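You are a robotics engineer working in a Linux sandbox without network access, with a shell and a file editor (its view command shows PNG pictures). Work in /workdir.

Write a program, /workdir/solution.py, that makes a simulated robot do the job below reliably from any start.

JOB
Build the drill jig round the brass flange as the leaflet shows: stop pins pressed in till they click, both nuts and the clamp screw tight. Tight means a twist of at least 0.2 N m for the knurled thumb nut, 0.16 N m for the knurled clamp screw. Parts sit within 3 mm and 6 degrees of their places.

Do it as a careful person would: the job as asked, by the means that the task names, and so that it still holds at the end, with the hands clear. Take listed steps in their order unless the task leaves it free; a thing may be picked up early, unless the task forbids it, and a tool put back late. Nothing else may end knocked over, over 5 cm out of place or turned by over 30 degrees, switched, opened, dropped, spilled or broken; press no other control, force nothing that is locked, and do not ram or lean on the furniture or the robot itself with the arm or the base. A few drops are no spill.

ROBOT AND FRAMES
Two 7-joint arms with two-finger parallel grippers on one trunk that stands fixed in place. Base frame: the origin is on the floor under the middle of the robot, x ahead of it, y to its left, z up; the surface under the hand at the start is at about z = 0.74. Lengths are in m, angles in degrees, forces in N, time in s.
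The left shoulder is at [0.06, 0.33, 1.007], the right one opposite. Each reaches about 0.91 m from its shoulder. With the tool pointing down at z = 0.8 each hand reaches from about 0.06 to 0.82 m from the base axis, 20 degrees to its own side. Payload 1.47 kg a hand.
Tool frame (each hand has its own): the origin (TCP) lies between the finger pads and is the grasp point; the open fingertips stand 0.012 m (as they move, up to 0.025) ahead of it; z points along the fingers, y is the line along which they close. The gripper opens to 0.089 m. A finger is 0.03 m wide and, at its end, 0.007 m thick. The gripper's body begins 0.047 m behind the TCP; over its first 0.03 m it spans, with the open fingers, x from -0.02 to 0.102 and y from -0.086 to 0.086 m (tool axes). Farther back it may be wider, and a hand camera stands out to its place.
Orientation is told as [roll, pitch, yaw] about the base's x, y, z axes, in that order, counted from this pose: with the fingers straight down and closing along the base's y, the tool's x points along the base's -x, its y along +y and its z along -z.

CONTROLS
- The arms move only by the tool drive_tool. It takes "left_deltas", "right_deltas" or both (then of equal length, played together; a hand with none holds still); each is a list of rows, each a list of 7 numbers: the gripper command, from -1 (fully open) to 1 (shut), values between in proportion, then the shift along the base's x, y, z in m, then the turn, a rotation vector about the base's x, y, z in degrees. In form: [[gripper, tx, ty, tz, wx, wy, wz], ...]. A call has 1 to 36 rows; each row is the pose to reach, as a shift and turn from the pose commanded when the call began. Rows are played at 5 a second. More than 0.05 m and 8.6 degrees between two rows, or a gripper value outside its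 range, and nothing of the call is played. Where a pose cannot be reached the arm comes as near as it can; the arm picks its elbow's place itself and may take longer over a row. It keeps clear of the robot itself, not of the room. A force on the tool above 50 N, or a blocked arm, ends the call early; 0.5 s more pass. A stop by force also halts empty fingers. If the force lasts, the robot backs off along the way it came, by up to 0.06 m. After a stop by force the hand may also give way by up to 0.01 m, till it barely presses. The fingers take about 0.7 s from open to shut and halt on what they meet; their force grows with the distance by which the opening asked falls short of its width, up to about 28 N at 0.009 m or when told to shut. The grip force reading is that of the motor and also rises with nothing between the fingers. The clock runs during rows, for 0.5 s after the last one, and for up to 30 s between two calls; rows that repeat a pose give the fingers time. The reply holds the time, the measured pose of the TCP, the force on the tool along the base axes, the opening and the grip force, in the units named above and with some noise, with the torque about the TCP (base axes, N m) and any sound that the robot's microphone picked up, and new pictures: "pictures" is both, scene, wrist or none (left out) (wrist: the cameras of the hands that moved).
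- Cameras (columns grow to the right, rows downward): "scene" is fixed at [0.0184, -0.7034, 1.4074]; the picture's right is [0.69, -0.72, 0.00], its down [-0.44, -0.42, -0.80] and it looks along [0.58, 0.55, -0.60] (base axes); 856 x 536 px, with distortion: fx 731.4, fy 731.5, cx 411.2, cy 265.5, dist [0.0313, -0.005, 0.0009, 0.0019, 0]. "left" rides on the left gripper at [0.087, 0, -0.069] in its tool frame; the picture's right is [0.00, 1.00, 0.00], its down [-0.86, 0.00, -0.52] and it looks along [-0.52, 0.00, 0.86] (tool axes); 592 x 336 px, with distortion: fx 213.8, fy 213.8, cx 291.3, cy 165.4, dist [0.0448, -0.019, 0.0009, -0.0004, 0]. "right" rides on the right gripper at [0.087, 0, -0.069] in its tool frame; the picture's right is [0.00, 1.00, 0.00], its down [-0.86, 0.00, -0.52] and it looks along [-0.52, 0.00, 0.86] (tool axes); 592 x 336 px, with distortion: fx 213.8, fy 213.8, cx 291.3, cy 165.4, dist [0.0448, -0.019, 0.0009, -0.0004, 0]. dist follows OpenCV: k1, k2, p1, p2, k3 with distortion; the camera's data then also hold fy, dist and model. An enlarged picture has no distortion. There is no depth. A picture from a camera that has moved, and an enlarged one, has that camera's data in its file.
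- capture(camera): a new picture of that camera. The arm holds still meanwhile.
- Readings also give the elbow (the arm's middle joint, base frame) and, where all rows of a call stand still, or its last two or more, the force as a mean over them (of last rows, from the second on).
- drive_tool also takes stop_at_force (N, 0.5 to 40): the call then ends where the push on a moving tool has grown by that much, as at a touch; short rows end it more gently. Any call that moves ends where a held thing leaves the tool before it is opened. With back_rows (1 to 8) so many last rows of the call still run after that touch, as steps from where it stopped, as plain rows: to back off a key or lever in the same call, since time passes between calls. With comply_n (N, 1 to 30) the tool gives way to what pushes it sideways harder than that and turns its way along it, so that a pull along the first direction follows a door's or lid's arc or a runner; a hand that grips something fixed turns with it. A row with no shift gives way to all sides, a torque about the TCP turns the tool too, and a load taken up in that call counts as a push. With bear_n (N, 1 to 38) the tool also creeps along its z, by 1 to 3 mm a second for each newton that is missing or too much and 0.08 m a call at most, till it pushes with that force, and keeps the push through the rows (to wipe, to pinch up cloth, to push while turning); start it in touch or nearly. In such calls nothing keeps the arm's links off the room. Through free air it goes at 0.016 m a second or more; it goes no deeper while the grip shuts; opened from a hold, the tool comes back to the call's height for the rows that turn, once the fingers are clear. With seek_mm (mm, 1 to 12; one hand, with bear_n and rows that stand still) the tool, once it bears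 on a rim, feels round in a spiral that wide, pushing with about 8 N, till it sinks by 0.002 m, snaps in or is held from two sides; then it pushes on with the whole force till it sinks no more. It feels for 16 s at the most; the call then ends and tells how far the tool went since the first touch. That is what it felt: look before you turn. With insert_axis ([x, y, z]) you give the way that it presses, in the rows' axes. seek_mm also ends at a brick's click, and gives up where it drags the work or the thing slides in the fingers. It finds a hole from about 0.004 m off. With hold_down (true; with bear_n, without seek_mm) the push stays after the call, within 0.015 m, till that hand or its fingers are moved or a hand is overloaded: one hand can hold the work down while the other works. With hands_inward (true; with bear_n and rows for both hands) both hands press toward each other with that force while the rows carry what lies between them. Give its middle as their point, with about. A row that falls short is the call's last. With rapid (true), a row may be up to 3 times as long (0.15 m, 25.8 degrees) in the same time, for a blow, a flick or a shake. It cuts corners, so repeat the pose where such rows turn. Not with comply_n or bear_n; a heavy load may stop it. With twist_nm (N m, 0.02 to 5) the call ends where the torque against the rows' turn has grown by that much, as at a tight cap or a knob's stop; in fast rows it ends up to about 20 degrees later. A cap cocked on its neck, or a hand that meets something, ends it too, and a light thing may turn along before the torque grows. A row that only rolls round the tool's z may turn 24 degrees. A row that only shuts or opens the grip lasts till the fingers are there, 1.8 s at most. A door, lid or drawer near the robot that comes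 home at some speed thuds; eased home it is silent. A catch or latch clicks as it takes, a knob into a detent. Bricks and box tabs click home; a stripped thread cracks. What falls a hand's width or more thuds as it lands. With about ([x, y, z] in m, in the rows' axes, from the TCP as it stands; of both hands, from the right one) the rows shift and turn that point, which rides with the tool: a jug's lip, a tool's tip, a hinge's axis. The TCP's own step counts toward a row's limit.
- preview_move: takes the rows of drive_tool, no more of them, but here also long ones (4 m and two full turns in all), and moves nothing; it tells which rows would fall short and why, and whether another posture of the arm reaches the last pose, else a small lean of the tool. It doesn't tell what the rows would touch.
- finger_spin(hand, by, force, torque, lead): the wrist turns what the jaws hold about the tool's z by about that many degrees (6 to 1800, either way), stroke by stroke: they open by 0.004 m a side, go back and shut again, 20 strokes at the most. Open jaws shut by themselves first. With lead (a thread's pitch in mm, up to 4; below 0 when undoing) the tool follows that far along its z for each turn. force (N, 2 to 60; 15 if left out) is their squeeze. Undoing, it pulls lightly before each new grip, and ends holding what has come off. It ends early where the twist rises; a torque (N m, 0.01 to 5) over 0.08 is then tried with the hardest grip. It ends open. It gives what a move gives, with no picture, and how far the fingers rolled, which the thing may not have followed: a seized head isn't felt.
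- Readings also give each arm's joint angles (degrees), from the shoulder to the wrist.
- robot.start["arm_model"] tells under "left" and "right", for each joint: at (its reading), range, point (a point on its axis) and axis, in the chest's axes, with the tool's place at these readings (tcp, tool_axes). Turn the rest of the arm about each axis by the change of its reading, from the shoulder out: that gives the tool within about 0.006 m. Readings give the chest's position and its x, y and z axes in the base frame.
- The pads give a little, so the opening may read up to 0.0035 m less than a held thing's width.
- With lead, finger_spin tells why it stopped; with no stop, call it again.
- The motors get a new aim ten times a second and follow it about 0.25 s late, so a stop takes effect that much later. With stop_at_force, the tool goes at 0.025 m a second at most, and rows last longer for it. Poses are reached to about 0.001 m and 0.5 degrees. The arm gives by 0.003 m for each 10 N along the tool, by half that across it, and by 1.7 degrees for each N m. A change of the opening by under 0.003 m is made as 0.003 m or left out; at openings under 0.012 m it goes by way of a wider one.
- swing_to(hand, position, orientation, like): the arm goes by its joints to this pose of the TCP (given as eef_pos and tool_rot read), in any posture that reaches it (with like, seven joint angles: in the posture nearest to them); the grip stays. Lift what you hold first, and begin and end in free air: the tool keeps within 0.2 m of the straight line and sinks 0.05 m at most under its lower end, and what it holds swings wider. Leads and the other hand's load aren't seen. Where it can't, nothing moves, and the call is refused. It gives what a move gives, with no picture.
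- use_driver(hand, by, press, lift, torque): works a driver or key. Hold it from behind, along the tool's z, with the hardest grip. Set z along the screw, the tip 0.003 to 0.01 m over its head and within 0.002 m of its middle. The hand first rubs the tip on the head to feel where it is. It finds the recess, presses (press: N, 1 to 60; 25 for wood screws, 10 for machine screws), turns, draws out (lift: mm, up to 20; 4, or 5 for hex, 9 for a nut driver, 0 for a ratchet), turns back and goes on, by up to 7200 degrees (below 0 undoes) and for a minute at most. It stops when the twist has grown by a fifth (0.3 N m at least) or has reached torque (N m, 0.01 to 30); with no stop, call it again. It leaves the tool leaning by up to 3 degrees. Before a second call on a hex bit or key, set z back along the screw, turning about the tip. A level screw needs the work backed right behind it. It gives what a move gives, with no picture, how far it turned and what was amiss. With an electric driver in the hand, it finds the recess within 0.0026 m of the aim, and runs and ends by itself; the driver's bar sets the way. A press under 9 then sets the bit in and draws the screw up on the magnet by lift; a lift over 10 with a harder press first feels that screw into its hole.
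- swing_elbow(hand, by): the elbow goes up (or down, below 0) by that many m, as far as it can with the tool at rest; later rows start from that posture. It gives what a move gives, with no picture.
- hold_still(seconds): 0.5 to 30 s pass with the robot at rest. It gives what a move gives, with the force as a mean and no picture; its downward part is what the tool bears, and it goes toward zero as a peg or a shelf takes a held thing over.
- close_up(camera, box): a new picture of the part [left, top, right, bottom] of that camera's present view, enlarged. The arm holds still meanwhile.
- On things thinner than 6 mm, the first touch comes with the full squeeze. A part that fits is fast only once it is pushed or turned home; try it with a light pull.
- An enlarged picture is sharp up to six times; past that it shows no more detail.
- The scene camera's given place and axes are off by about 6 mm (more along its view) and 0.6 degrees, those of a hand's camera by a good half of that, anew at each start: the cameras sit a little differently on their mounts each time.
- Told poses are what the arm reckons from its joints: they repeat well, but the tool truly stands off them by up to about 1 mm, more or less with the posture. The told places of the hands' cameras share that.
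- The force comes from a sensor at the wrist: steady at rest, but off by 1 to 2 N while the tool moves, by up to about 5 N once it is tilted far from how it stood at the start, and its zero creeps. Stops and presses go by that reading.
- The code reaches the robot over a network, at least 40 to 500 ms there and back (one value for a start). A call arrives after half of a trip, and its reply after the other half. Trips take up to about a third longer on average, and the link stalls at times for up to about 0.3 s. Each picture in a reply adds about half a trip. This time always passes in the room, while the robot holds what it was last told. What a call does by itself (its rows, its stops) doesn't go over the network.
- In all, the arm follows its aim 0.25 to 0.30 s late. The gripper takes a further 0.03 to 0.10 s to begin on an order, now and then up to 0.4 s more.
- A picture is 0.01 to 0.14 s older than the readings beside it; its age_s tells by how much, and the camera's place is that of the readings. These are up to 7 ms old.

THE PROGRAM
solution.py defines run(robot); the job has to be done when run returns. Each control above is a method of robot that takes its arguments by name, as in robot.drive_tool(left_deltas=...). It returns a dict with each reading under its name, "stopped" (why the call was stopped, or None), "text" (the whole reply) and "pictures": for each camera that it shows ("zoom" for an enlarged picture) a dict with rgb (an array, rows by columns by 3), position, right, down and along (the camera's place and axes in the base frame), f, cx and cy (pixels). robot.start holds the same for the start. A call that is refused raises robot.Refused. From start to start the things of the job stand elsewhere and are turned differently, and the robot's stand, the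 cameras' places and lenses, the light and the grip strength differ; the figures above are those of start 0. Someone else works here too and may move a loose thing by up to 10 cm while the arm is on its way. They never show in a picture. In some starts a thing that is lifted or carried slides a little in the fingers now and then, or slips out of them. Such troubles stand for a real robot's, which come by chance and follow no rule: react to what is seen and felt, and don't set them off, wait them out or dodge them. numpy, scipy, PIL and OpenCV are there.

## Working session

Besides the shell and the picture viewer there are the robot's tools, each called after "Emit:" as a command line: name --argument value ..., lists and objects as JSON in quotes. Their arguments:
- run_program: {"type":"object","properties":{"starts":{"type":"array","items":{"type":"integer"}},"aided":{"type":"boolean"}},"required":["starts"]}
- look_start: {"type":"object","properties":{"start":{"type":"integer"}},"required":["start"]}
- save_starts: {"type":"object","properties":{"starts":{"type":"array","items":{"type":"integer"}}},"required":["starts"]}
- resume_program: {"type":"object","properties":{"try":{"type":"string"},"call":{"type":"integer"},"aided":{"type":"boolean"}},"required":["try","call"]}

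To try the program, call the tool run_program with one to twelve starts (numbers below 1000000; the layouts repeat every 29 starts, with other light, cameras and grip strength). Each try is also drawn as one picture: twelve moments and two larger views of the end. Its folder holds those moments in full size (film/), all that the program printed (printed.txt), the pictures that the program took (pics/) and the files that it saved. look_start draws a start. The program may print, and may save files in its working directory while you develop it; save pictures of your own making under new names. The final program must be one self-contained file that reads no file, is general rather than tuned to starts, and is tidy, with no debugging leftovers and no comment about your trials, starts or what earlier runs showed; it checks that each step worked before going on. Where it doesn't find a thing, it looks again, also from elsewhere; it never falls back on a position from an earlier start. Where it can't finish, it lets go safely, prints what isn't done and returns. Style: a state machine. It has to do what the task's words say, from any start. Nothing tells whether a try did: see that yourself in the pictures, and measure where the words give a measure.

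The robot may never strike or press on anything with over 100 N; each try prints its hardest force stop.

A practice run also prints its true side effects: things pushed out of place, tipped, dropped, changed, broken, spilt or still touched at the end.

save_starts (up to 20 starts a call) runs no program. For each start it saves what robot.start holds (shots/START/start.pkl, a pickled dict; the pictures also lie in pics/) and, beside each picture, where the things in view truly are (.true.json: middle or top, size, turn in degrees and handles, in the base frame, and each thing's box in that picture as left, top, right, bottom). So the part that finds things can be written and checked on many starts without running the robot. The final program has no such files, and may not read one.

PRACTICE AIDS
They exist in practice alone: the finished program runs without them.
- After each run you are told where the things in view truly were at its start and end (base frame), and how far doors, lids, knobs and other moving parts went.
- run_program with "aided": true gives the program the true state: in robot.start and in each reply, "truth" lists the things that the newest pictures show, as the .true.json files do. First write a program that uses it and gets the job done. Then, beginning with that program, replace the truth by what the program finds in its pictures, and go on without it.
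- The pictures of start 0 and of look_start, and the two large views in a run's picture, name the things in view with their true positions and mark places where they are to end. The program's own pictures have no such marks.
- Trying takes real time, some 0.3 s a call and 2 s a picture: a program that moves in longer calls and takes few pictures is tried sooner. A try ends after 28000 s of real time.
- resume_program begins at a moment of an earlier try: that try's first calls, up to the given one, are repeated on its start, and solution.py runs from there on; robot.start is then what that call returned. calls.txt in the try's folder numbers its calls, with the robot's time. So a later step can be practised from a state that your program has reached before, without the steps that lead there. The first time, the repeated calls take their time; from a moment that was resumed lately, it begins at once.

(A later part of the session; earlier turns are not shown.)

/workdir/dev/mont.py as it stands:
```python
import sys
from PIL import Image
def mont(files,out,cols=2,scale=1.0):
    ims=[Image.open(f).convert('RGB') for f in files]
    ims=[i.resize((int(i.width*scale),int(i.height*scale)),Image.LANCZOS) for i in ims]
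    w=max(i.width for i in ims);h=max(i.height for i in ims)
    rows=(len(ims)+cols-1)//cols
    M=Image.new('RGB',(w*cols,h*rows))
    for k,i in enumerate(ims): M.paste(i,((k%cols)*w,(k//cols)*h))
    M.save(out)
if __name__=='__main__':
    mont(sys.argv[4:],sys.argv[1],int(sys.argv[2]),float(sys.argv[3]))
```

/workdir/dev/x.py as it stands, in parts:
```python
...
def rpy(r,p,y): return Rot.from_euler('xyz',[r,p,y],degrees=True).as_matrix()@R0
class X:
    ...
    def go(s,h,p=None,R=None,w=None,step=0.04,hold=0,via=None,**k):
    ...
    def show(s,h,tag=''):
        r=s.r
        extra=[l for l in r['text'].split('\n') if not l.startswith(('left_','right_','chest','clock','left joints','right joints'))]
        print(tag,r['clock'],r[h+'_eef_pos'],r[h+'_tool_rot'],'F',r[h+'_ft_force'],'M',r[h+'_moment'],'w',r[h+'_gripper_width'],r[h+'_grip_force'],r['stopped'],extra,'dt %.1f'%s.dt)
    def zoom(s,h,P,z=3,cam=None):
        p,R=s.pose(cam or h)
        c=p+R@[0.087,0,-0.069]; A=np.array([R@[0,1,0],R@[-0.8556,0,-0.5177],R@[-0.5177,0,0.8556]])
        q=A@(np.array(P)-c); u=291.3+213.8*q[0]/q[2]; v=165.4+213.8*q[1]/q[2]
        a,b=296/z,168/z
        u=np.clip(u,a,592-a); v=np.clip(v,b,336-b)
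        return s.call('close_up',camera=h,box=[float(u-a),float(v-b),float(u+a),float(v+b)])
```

Emit:
run_program --starts '[0,1,2,3]'

```text
start 0: the program ran to its end; ended at 14 s after 28 calls; force stops 0; side effects: none; picture: runs/007_start0/film.png
truly, at the start (base frame, m): jig base middle [0.545, -0.233, 0.78], turned -90.0 degrees; rest bar middle [0.579, 0.038, 0.748], turned -175.0 degrees; spacer pillar middle [0.611, -0.039, 0.778], turned -87.0 degrees; thick washer middle [0.496, -0.388, 0.774], turned -91.0 degrees; rest bar middle [0.656, -0.119, 0.748], turned -62.0 degrees; spacer pillar middle [0.413, -0.077, 0.76], turned 79.0 degrees; thick washer middle [0.494, -0.448, 0.774], turned -91.0 degrees; centre spigot middle [0.735, -0.128, 0.752], turned 180.0 degrees; brass flange middle [0.493, -0.065, 0.766], turned -23.0 degrees; clamp pad middle [0.523, 0.065, 0.747], turned -178.0 degrees; drill bush middle [0.647, -0.341, 0.749], turned 31.0 degrees; drill bush middle [0.39, -0.201, 0.754], turned 39.0 degrees; drill bush middle [0.64, -0.509, 0.754], turned -85.0 degrees; drill bush middle [0.461, -0.294, 0.754], turned 20.0 degrees; bush plate middle [0.712, -0.237, 0.761], turned -100.0 degrees; stop pin middle [0.44, -0.145, 0.746], turned -22.0 degrees
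truly, at the end (base frame, m): jig base middle [0.545, -0.233, 0.78], turned -90.0 degrees; rest bar middle [0.579, 0.038, 0.748], turned -175.0 degrees; spacer pillar middle [0.611, -0.039, 0.778], turned -87.0 degrees; thick washer middle [0.496, -0.388, 0.774], turned -91.0 degrees; rest bar middle [0.656, -0.119, 0.748], turned -62.0 degrees; spacer pillar middle [0.413, -0.077, 0.76], turned 79.0 degrees; thick washer middle [0.494, -0.448, 0.774], turned -91.0 degrees; centre spigot middle [0.735, -0.128, 0.752], turned 180.0 degrees; brass flange middle [0.493, -0.065, 0.766], turned -23.0 degrees; clamp pad middle [0.523, 0.065, 0.747], turned -178.0 degrees; drill bush middle [0.647, -0.341, 0.749], turned 31.0 degrees; drill bush middle [0.39, -0.201, 0.754], turned 39.0 degrees; drill bush middle [0.64, -0.509, 0.754], turned -85.0 degrees; drill bush middle [0.461, -0.294, 0.754], turned 20.0 degrees; bush plate middle [0.712, -0.237, 0.761], turned -100.0 degrees; stop pin middle [0.44, -0.145, 0.746], turned -22.0 degrees
 1.3 [0.4198, -0.4507, 1.0497] [0.1, 0.1, 0.0] F [-0.2, -0.1, -0.4] M [0.02, -0.03, 0.01] w 0.0889 0.1 None [] dt 1.6
 1.3 [0.4203, 0.1, 1.0494] [0.0, 0.0, 0.0] F [0.0, 0.4, -0.2] M [-0.07, 0.0, 0.01] w 0.0889 0.0 None [] dt 1.6
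 5.4 [0.7, -0.4498, 1.051] [0.0, 0.0, -0.1] F [0.1, -0.3, 0.6] M [0.05, 0.0, 0.03] w 0.0889 0.0 None ['left hand out of reach, approached as far as the arm can: row 6 (row 6: the arm is stretched; short by 0.025 m and 0.0 degrees)'] dt 2.9
 5.4 [0.6749, 0.1, 1.0493] [0.0, 0.0, 0.0] F [0.1, 0.2, 0.1] M [-0.03, 0.03, 0.0] w 0.0889 0.1 None ['left hand out of reach, approached as far as the arm can: row 6 (row 6: the arm is stretched; short by 0.025 m and 0.0 degrees)'] dt 2.9
 10.1 [0.6897, -0.1791, 1.0492] [-0.1, -0.1, 0.0] F [0.3, 0.1, -0.1] M [-0.02, 0.02, 0.02] w 0.0889 0.0 None [] dt 3.7
 10.1 [0.4502, 0.3004, 1.0504] [0.0, 0.0, 0.0] F [0.0, 0.1, 0.3] M [-0.03, 0.01, 0.0] w 0.0889 0.1 None [] dt 3.7
 13.2 [0.42, -0.1809, 1.0503] [0.0, -0.2, -0.1] F [-0.1, 0.0, -0.2] M [0.01, -0.03, 0.01] w 0.0889 0.1 None [] dt 2.8
 13.2 [0.3502, 0.2999, 1.0499] [0.0, 0.0, 0.0] F [-0.4, 0.4, 0.6] M [-0.06, -0.04, 0.0] w 0.0889 0.0 None [] dt 2.8
real 27.34682869911194 1798936221.7563229

start 1: the program ran to its end; ended at 18 s after 28 calls; force stops 0; side effects: none; picture: runs/007_start1/film.png
truly, at the start (base frame, m): jig base middle [0.41, -0.28, 0.78], turned -25.0 degrees; rest bar middle [0.637, 0.032, 0.748], turned -173.0 degrees; spacer pillar middle [0.563, -0.249, 0.76], turned 70.0 degrees; thick washer middle [0.501, -0.453, 0.774], turned -90.0 degrees; rest bar middle [0.609, -0.166, 0.748], turned -41.0 degrees; spacer pillar middle [0.606, -0.093, 0.778], turned -116.0 degrees; thick washer middle [0.501, -0.513, 0.774], turned -90.0 degrees; centre spigot middle [0.511, -0.163, 0.755], turned -129.0 degrees; brass flange middle [0.482, -0.065, 0.766], turned 61.0 degrees; clamp pad middle [0.692, 0.012, 0.747], turned 133.0 degrees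; drill bush middle [0.592, -0.308, 0.754], turned 176.0 degrees; drill bush middle [0.73, -0.391, 0.754], turned 156.0 degrees; drill bush middle [0.339, -0.437, 0.754], turned -52.0 degrees; drill bush middle [0.568, -0.57, 0.754], turned 68.0 degrees; bush plate middle [0.72, -0.278, 0.761], turned -96.0 degrees; stop pin middle [0.632, -0.349, 0.746], turned -160.0 degrees
truly, at the end (base frame, m): jig base middle [0.41, -0.28, 0.78], turned -25.0 degrees; rest bar middle [0.637, 0.032, 0.748], turned -173.0 degrees; spacer pillar middle [0.563, -0.249, 0.76], turned 70.0 degrees; thick washer middle [0.501, -0.453, 0.774], turned -90.0 degrees; rest bar middle [0.609, -0.166, 0.748], turned -41.0 degrees; spacer pillar middle [0.606, -0.093, 0.778], turned -116.0 degrees; thick washer middle [0.501, -0.513, 0.774], turned -90.0 degrees; centre spigot middle [0.511, -0.163, 0.755], turned -129.0 degrees; brass flange middle [0.482, -0.065, 0.766], turned 61.0 degrees; clamp pad middle [0.692, 0.012, 0.747], turned 133.0 degrees; drill bush middle [0.592, -0.308, 0.754], turned 176.0 degrees; drill bush middle [0.73, -0.391, 0.754], turned 156.0 degrees; drill bush middle [0.339, -0.437, 0.754], turned -52.0 degrees; drill bush middle [0.568, -0.57, 0.754], turned 68.0 degrees; bush plate middle [0.72, -0.278, 0.761], turned -96.0 degrees; stop pin middle [0.632, -0.349, 0.746], turned -160.0 degrees
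 1.6 [0.4193, -0.4504, 1.0499] [0.0, 0.0, 0.1] F [-0.2, -0.5, -0.4] M [0.09, -0.03, 0.01] w 0.0888 0.0 None [] dt 2.0
 1.6 [0.4194, 0.1, 1.0499] [0.1, -0.1, -0.1] F [0.1, 0.1, -0.1] M [-0.02, 0.01, 0.0] w 0.0888 0.1 None [] dt 2.0
 6.6 [0.6998, -0.4501, 1.0502] [0.0, 0.0, 0.0] F [0.0, -0.1, 0.1] M [0.03, -0.01, -0.01] w 0.0888 0.1 None ['left hand out of reach, approached as far as the arm can: row 6 (row 6: the arm is stretched; short by 0.024 m and 0.0 degrees)'] dt 3.0
 6.6 [0.6763, 0.1001, 1.0491] [0.1, -0.2, 0.0] F [-0.2, 0.3, 0.5] M [-0.03, -0.02, 0.01] w 0.0888 0.0 None ['left hand out of reach, approached as far as the arm can: row 6 (row 6: the arm is stretched; short by 0.024 m and 0.0 degrees)'] dt 3.0
 12.4 [0.6903, -0.1793, 1.05] [-0.1, -0.1, 0.1] F [0.0, -0.1, 0.0] M [0.01, 0.0, 0.0] w 0.0888 0.1 None [] dt 4.3
 12.4 [0.4504, 0.3004, 1.0499] [0.1, -0.2, -0.1] F [0.1, -0.2, -0.1] M [0.03, 0.01, 0.01] w 0.0888 0.0 None [] dt 4.3
 16.0 [0.4204, -0.1806, 1.0494] [0.0, -0.1, 0.0] F [-0.1, -0.5, -0.3] M [0.06, -0.02, 0.01] w 0.0888 0.1 None [] dt 3.8
 16.0 [0.3498, 0.2993, 1.0505] [0.1, -0.2, -0.1] F [0.0, 0.0, 0.1] M [0.01, -0.01, 0.0] w 0.0888 0.1 None [] dt 3.8
real 33.16099667549133 1798936221.4297006

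start 2: the program ran to its end; ended at 12 s after 28 calls; force stops 0; side effects: none; picture: runs/007_start2/film.png
truly, at the start (base frame, m): jig base middle [0.545, -0.283, 0.78], turned -90.0 degrees; rest bar middle [0.561, -0.14, 0.766], turned -91.0 degrees; spacer pillar middle [0.614, -0.009, 0.76], turned 95.0 degrees; thick washer middle [0.502, -0.451, 0.774], turned -89.0 degrees; rest bar middle [0.621, -0.271, 0.748], turned 68.0 degrees; spacer pillar middle [0.652, -0.112, 0.778], turned 116.0 degrees; thick washer middle [0.504, -0.511, 0.774], turned -89.0 degrees; centre spigot middle [0.565, 0.011, 0.752], turned 1.0 degrees; brass flange middle [0.427, -0.352, 0.748], turned 82.0 degrees; clamp pad middle [0.677, 0.027, 0.747], turned -107.0 degrees; drill bush middle [0.462, -0.252, 0.754], turned 72.0 degrees; drill bush middle [0.718, -0.568, 0.754], turned 85.0 degrees; drill bush middle [0.658, -0.566, 0.754], turned 105.0 degrees; drill bush middle [0.595, -0.564, 0.754], turned 136.0 degrees; bush plate middle [0.688, -0.264, 0.761], turned -88.0 degrees; stop pin middle [0.747, -0.241, 0.746], turned -172.0 degrees
truly, at the end (base frame, m): jig base middle [0.545, -0.283, 0.78], turned -90.0 degrees; rest bar middle [0.561, -0.14, 0.766], turned -91.0 degrees; spacer pillar middle [0.614, -0.009, 0.76], turned 95.0 degrees; thick washer middle [0.502, -0.451, 0.774], turned -89.0 degrees; rest bar middle [0.621, -0.271, 0.748], turned 68.0 degrees; spacer pillar middle [0.652, -0.112, 0.778], turned 116.0 degrees; thick washer middle [0.504, -0.511, 0.774], turned -89.0 degrees; centre spigot middle [0.565, 0.011, 0.752], turned 1.0 degrees; brass flange middle [0.427, -0.352, 0.748], turned 82.0 degrees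; clamp pad middle [0.677, 0.027, 0.747], turned -107.0 degrees; drill bush middle [0.462, -0.252, 0.754], turned 72.0 degrees; drill bush middle [0.718, -0.568, 0.754], turned 85.0 degrees; drill bush middle [0.658, -0.566, 0.754], turned 105.0 degrees; drill bush middle [0.595, -0.564, 0.754], turned 136.0 degrees; bush plate middle [0.688, -0.264, 0.761], turned -88.0 degrees; stop pin middle [0.747, -0.241, 0.746], turned -172.0 degrees
 1.8 [0.4195, -0.45, 1.0497] [0.0, 0.0, 0.2] F [0.0, -0.3, 0.4] M [0.04, 0.02, 0.0] w 0.0889 0.0 None [] dt 2.4
 1.8 [0.4197, 0.1001, 1.0503] [-0.1, 0.1, 0.1] F [0.1, -0.3, -0.1] M [0.03, 0.01, 0.01] w 0.0889 0.1 None [] dt 2.4
 5.2 [0.6999, -0.4502, 1.0506] [-0.1, 0.0, 0.1] F [-0.5, 0.2, 0.5] M [-0.03, -0.06, 0.0] w 0.0889 0.1 None ['left hand out of reach, approached as far as the arm can: row 6 (row 6: the arm is stretched; short by 0.025 m and 0.0 degrees)'] dt 3.3
 5.2 [0.6752, 0.1008, 1.0482] [0.0, 0.0, 0.0] F [0.2, 0.1, 0.0] M [-0.01, 0.04, 0.01] w 0.0889 0.1 None ['left hand out of reach, approached as far as the arm can: row 6 (row 6: the arm is stretched; short by 0.025 m and 0.0 degrees)'] dt 3.3
 9.2 [0.69, -0.1799, 1.0496] [-0.1, -0.1, 0.3] F [-0.1, -0.6, 0.2] M [0.08, -0.01, 0.0] w 0.0889 0.0 None [] dt 3.6
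 9.2 [0.4503, 0.2995, 1.0503] [-0.1, 0.0, 0.0] F [0.1, -0.4, -0.3] M [0.04, 0.01, 0.01] w 0.0889 0.1 None [] dt 3.6
 11.8 [0.4201, -0.1805, 1.0502] [0.0, -0.1, 0.2] F [0.4, -0.2, -0.1] M [0.01, 0.07, 0.0] w 0.0889 0.1 None [] dt 2.7
 11.8 [0.3498, 0.3, 1.0506] [-0.1, 0.0, 0.0] F [0.1, 0.0, -0.3] M [-0.01, 0.02, 0.0] w 0.0889 0.0 None [] dt 2.7
real 26.359389543533325 1798936219.584106

start 3: the program ran to its end; ended at 13 s after 28 calls; force stops 0; side effects: none; picture: runs/007_start3/film.png
truly, at the start (base frame, m): jig base middle [0.545, -0.233, 0.78], turned -90.0 degrees; rest bar middle [0.401, -0.213, 0.748], turned -24.0 degrees; spacer pillar middle [0.56, 0.074, 0.76], turned 129.0 degrees; thick washer middle [0.496, -0.413, 0.774], turned -88.0 degrees; rest bar middle [0.756, -0.038, 0.766], turned -39.0 degrees; spacer pillar middle [0.474, -0.12, 0.76], turned 31.0 degrees; thick washer middle [0.497, -0.473, 0.774], turned -88.0 degrees; centre spigot middle [0.708, -0.114, 0.752], turned -161.0 degrees; brass flange middle [0.439, 0.042, 0.758], turned 162.0 degrees; clamp pad middle [0.713, 0.048, 0.747], turned -14.0 degrees; drill bush middle [0.587, -0.347, 0.754], turned 99.0 degrees; drill bush middle [0.452, -0.23, 0.754], turned -157.0 degrees; drill bush middle [0.389, -0.362, 0.754], turned -110.0 degrees; drill bush middle [0.434, -0.354, 0.754], turned 165.0 degrees; bush plate middle [0.713, -0.216, 0.761], turned -110.0 degrees; stop pin middle [0.628, -0.291, 0.746], turned 83.0 degrees
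truly, at the end (base frame, m): jig base middle [0.545, -0.233, 0.78], turned -90.0 degrees; rest bar middle [0.401, -0.213, 0.748], turned -24.0 degrees; spacer pillar middle [0.56, 0.074, 0.76], turned 129.0 degrees; thick washer middle [0.496, -0.413, 0.774], turned -88.0 degrees; rest bar middle [0.756, -0.038, 0.766], turned -39.0 degrees; spacer pillar middle [0.474, -0.12, 0.76], turned 31.0 degrees; thick washer middle [0.497, -0.473, 0.774], turned -88.0 degrees; centre spigot middle [0.708, -0.114, 0.752], turned -161.0 degrees; brass flange middle [0.439, 0.042, 0.758], turned 162.0 degrees; clamp pad middle [0.713, 0.048, 0.747], turned -14.0 degrees; drill bush middle [0.587, -0.347, 0.754], turned 99.0 degrees; drill bush middle [0.452, -0.23, 0.754], turned -157.0 degrees; drill bush middle [0.389, -0.362, 0.754], turned -110.0 degrees; drill bush middle [0.434, -0.354, 0.754], turned 165.0 degrees; bush plate middle [0.713, -0.216, 0.761], turned -110.0 degrees; stop pin middle [0.628, -0.291, 0.746], turned 83.0 degrees
 1.2 [0.4198, -0.4498, 1.05] [0.2, 0.0, -0.1] F [-0.4, -0.2, -0.3] M [0.03, -0.04, 0.0] w 0.0887 0.0 None [] dt 1.6
 1.2 [0.42, 0.1005, 1.0496] [0.0, 0.1, 0.0] F [-0.1, 0.0, 0.1] M [0.0, -0.01, 0.0] w 0.0887 0.0 None [] dt 1.6
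 5.2 [0.7003, -0.4497, 1.0495] [0.1, 0.1, 0.0] F [0.4, -0.3, 0.0] M [0.04, 0.07, 0.0] w 0.0887 0.1 None ['left hand out of reach, approached as far as the arm can: row 6 (row 6: the arm is stretched; short by 0.024 m and 0.0 degrees)'] dt 3.2
 5.2 [0.6758, 0.1002, 1.0493] [0.0, -0.1, 0.1] F [0.0, 0.1, 0.0] M [-0.01, 0.01, 0.01] w 0.0887 0.1 None ['left hand out of reach, approached as far as the arm can: row 6 (row 6: the arm is stretched; short by 0.024 m and 0.0 degrees)'] dt 3.2
 9.6 [0.6897, -0.1794, 1.05] [0.0, -0.2, -0.1] F [0.1, -0.1, -0.4] M [0.03, 0.02, 0.0] w 0.0887 0.0 None [] dt 3.0
 9.6 [0.4498, 0.2997, 1.0502] [0.0, -0.2, 0.1] F [0.4, 0.0, -0.2] M [-0.01, 0.05, 0.0] w 0.0887 0.1 None [] dt 3.0
 12.5 [0.4199, -0.1813, 1.0501] [0.3, -0.2, 0.0] F [0.2, -0.3, 0.2] M [0.05, 0.04, 0.0] w 0.0887 0.1 None [] dt 2.7
 12.5 [0.3504, 0.3006, 1.0503] [0.0, -0.2, 0.0] F [0.2, 0.0, 0.0] M [0.01, 0.04, 0.0] w 0.0887 0.0 None [] dt 2.7
real 26.208816289901733 1798936221.0019336
```

```bash
cd /workdir; ls runs; tail -qn1 runs/0{07,08,09,10}*/printed.txt
```

```text
003_start1
004_start0
005_start0
006_start0
007_start0
007_start1
007_start2
007_start3
real 27.34682869911194 1798936221.7563229
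real 33.16099667549133 1798936221.4297006
real 26.359389543533325 1798936219.584106
real 26.208816289901733 1798936221.0019336tail: cannot open 'runs/008*/printed.txt' for reading: No such file or directory
tail: cannot open 'runs/009*/printed.txt' for reading: No such file or directory
tail: cannot open 'runs/010*/printed.txt' for reading: No such file or directory
```

```bash
cd /workdir; cat > dev/load.py <<'E'
import json,glob,os,numpy as np,cv2
from PIL import Image
def loadpic(f):
    j=json.load(open(f.replace('.png','.json')))
    p={k:(np.array(v) if isinstance(v,list) else v) for k,v in j.items()}
    p['rgb']=np.array(Image.open(f).convert('RGB')); return p
def zooms(run): return [loadpic(f) for f in sorted(glob.glob(f'/workdir/runs/{run}/pics/*_zoom.png'),key=lambda f:int(os.path.basename(f).split('_')[0]))]
def truth(s):
    s%=29; things=[]
    for c in ['scene','right','left']:
        for t in json.load(open(f'/workdir/shots/{s}/pics/000_{c}.true.json'))['things']:
            if not any(u['name']==t['name'] and u['centre']==t['centre'] for u in things): things.append(t)
    return things
E
cat > /tmp/st.py <<'E'
import sys; sys.path.insert(0,'/workdir/dev')
from load import *
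Z=zooms('007_start3')
for p in Z[:4]: print(p['f'],p['cx'],p['cy'],p['rgb'].shape,p['position'])
out=[]
for k in range(0,24,4):
    M=np.zeros((680,1180,3),np.uint8)
    for p in Z[k:k+4]:
        s=630/p['f']
        A=np.array([[s,0,580-s*p['cx']],[0,s,500-s*p['cy']]])
        w=cv2.warpAffine(p['rgb'],A,(1180,680)); m=cv2.warpAffine(np.ones(p['rgb'].shape[:2],np.uint8),A,(1180,680),flags=0)
        m=cv2.erode(m,np.ones((3,3)))>0
        M[m]=w[m]
    out.append(cv2.resize(M,None,fx=0.75,fy=0.75,interpolation=cv2.INTER_AREA))
Image.fromarray(np.vstack([np.hstack(out[i:i+2]) for i in (0,2,4)])).save('/workdir/tmp/a.png')
E
python3 /tmp/st.py
```

```text
648.5 576.4 493.2 (335, 592, 3) [0.3334 0.0994 1.1187]
648.5 1.8 493.2 (335, 592, 3) [0.3332 0.0995 1.1188]
640.7 573.1 171.5 (335, 592, 3) [0.3332 0.0995 1.1188]
640.7 5.3 171.5 (335, 592, 3) [0.3332 0.0995 1.1188]
```

View /workdir/tmp/a.png

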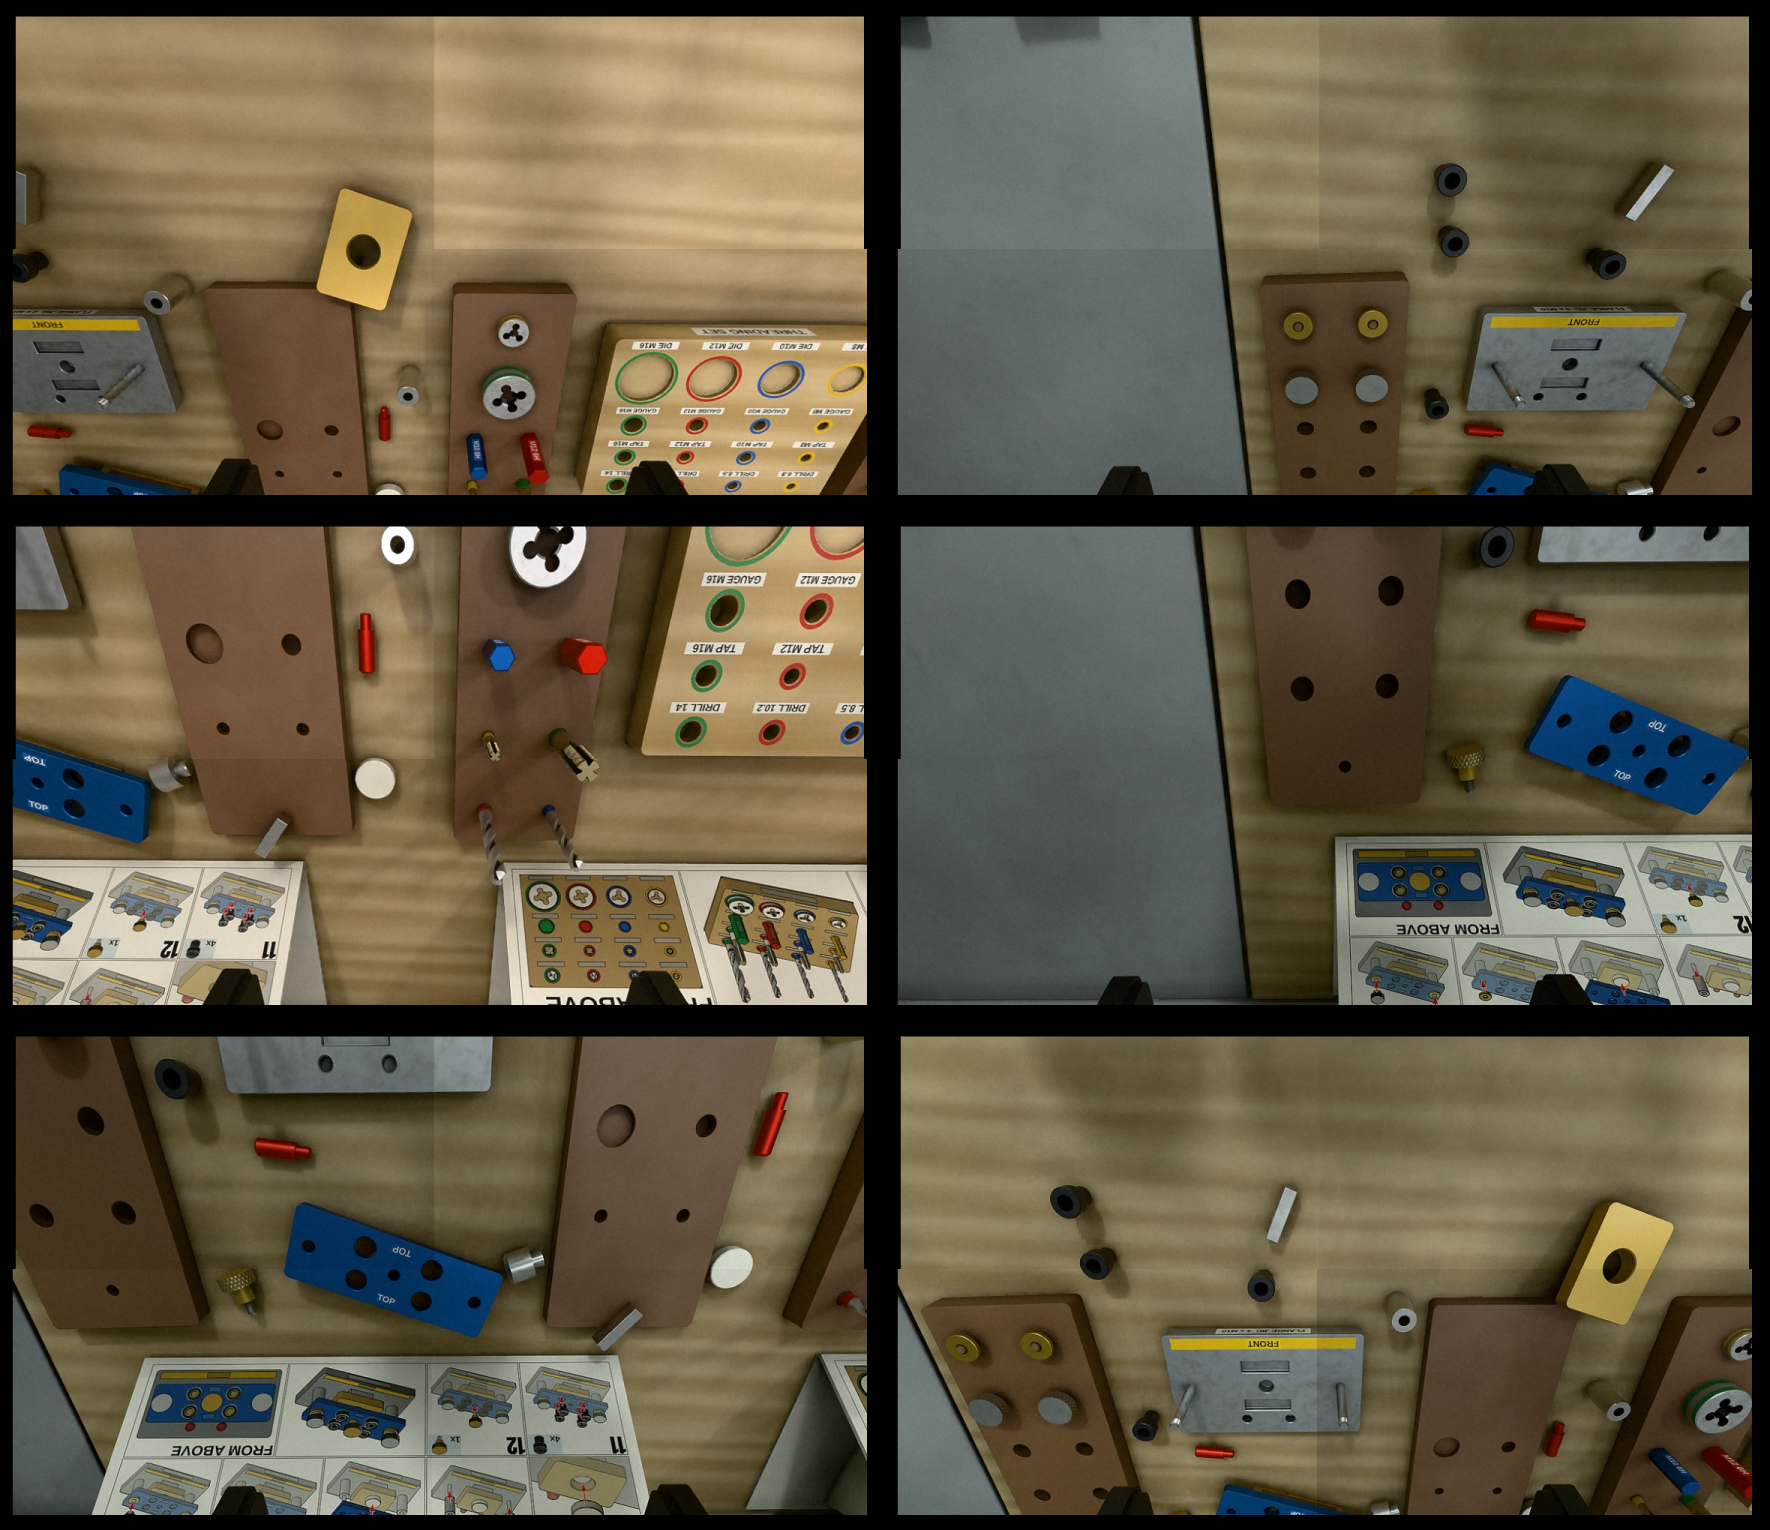

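```bash
cd /workdir; cp solution.py dev/survey0.py
cat > solution.py <<'E'
import sys; sys.path.insert(0,'/workdir/dev')
from x import *
def run(robot):
    sys.stdout=open('log.txt','w',buffering=1)
    x=X(robot)
    x.go('left',[0.3,0.3,1.1])
    def view(P,yaws,z=5,h=0.07,back=0.0):
        for yaw in yaws:
            R=rpy(0,0,yaw)
            x.go('right',np.array(P)+[0,0,h]+R@[back,0,0],R,hold=1); x.show('right',str(P))
            x.zoom('right',P,z)
    # base from all round, same TCP
    B=np.array([0.545,-0.233,0.756])
    for yaw in [0,90,180,270]:
        R=rpy(0,0,yaw)
        x.go('right',B+[0,0,0.10]+R@[-0.0,0,0],R,hold=1); x.show('right')
        x.zoom('right',B+[0,0,0.01],1.8);x.zoom('right',B,4)
        x.zoom('right',B+[0,0.065,0.04],4)
    x.go('right',None,rpy(0,0,130));x.go('right',None,rpy(0,0,0))
    view([0.44,-0.145,0.746],[0,70],6)
    view([0.413,-0.077,0.76],[70,0],4,back=0.06)
    view([0.39,-0.201,0.754],[0,70],6,back=0.07)
    view([0.647,-0.341,0.749],[70,0],6,h=0.1)
    view([0.67,-0.505,0.752],[45,0],6,back=-0.05)
    view([0.495,-0.388,0.772],[0,70],6,h=0.05,back=0.1)
    view([0.555,-0.389,0.777],[70,0],6,h=0.06,back=0.1)
    view([0.735,-0.128,0.752],[0,20],6,h=0.1,back=-0.03)
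    view([0.656,-0.119,0.748],[30,0],6,h=0.1)
    view([0.493,-0.065,0.766],[0,70],3,h=0.08)
    view([0.712,-0.237,0.761],[70,0],2,h=0.1)
    view([0.523,0.065,0.747],[0,-20],6,h=0.06,back=0.08)
E
```

```text
(no output)
```

Emit:
run_program --starts '[0]'

```text
start 0: the program ran to its end; ended at 85 s after 67 calls; force stops 0; side effects: none; picture: runs/008_start0/film.png
truly, at the start (base frame, m): jig base middle [0.545, -0.233, 0.78], turned -90.0 degrees; rest bar middle [0.579, 0.038, 0.748], turned -175.0 degrees; spacer pillar middle [0.611, -0.039, 0.778], turned -87.0 degrees; thick washer middle [0.496, -0.388, 0.774], turned -91.0 degrees; rest bar middle [0.656, -0.119, 0.748], turned -62.0 degrees; spacer pillar middle [0.413, -0.077, 0.76], turned 79.0 degrees; thick washer middle [0.494, -0.448, 0.774], turned -91.0 degrees; centre spigot middle [0.735, -0.128, 0.752], turned 180.0 degrees; brass flange middle [0.493, -0.065, 0.766], turned -23.0 degrees; clamp pad middle [0.523, 0.065, 0.747], turned -178.0 degrees; drill bush middle [0.647, -0.341, 0.749], turned 31.0 degrees; drill bush middle [0.39, -0.201, 0.754], turned 39.0 degrees; drill bush middle [0.64, -0.509, 0.754], turned -85.0 degrees; drill bush middle [0.461, -0.294, 0.754], turned 20.0 degrees; bush plate middle [0.712, -0.237, 0.761], turned -100.0 degrees; stop pin middle [0.44, -0.145, 0.746], turned -22.0 degrees
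truly, at the end (base frame, m): jig base middle [0.545, -0.233, 0.78], turned -90.0 degrees; rest bar middle [0.579, 0.038, 0.748], turned -175.0 degrees; spacer pillar middle [0.611, -0.039, 0.778], turned -87.0 degrees; thick washer middle [0.496, -0.388, 0.774], turned -91.0 degrees; rest bar middle [0.656, -0.119, 0.748], turned -62.0 degrees; spacer pillar middle [0.413, -0.077, 0.76], turned 79.0 degrees; thick washer middle [0.494, -0.448, 0.774], turned -91.0 degrees; centre spigot middle [0.735, -0.128, 0.752], turned 180.0 degrees; brass flange middle [0.493, -0.065, 0.766], turned -23.0 degrees; clamp pad middle [0.523, 0.065, 0.747], turned -178.0 degrees; drill bush middle [0.647, -0.341, 0.749], turned 31.0 degrees; drill bush middle [0.39, -0.201, 0.754], turned 39.0 degrees; drill bush middle [0.64, -0.509, 0.754], turned -85.0 degrees; drill bush middle [0.461, -0.294, 0.754], turned 20.0 degrees; bush plate middle [0.712, -0.237, 0.761], turned -100.0 degrees; stop pin middle [0.44, -0.145, 0.746], turned -22.0 degrees
```

```bash
cd /workdir; grep -c . runs/008_start0/log.txt; grep -v "None \[\]" runs/008_start0/log.txt | cut -c1-250; F=($(ls runs/008_start0/pics/*zoom.png)); python3 dev/mont.py tmp/a.png 3 1 ${F[@]:0:12};  python3 dev/mont.py tmp/b.png 3 1 ${F[@]:12:12}; python3 dev/mont.py tmp/c.png 3 1 ${F[@]:24:12}
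```

```text
28
[0.735, -0.128, 0.752] 64.4 [0.7398, -0.1493, 0.8509] [0.2, 0.2, 0.4] F [0.3, 0.7, 0.3] M [-0.07, 0.02, 0.0] w 0.0889 0.1 None ['right hand out of reach, approached as far as the arm can: row 11 (row 11: joint 7 at its end (1 is at the shoulder); sho
[0.735, -0.128, 0.752] 65.9 [0.7501, -0.1338, 0.8512] [-0.2, -0.2, 10.5] F [-0.6, 0.3, -0.4] M [-0.03, -0.08, 0.02] w 0.0889 0.1 None ['right hand out of reach, approached as far as the arm can: row 2 (row 2: joint 7 at its end (1 is at the shoulder)
[0.523, 0.065, 0.747] 83.4 [0.4889, 0.0127, 0.8167] [0.1, -0.1, 0.0] F [-0.1, -0.2, 0.0] M [0.03, -0.02, 0.0] w 0.0889 0.1 None ['right hand out of reach, approached as far as the arm can: row 10 (row 10: joint 7 at its end (1 is at the shoulder); sh
[0.523, 0.065, 0.747] 84.5 [0.4891, 0.0126, 0.8168] [0.1, 0.0, 0.0] F [-0.1, -0.1, -0.1] M [0.03, -0.04, 0.01] w 0.0889 0.2 None ['right hand out of reach, approached as far as the arm can: row 1 (row 1: joint 7 at its end (1 is at the shoulder); sho
```

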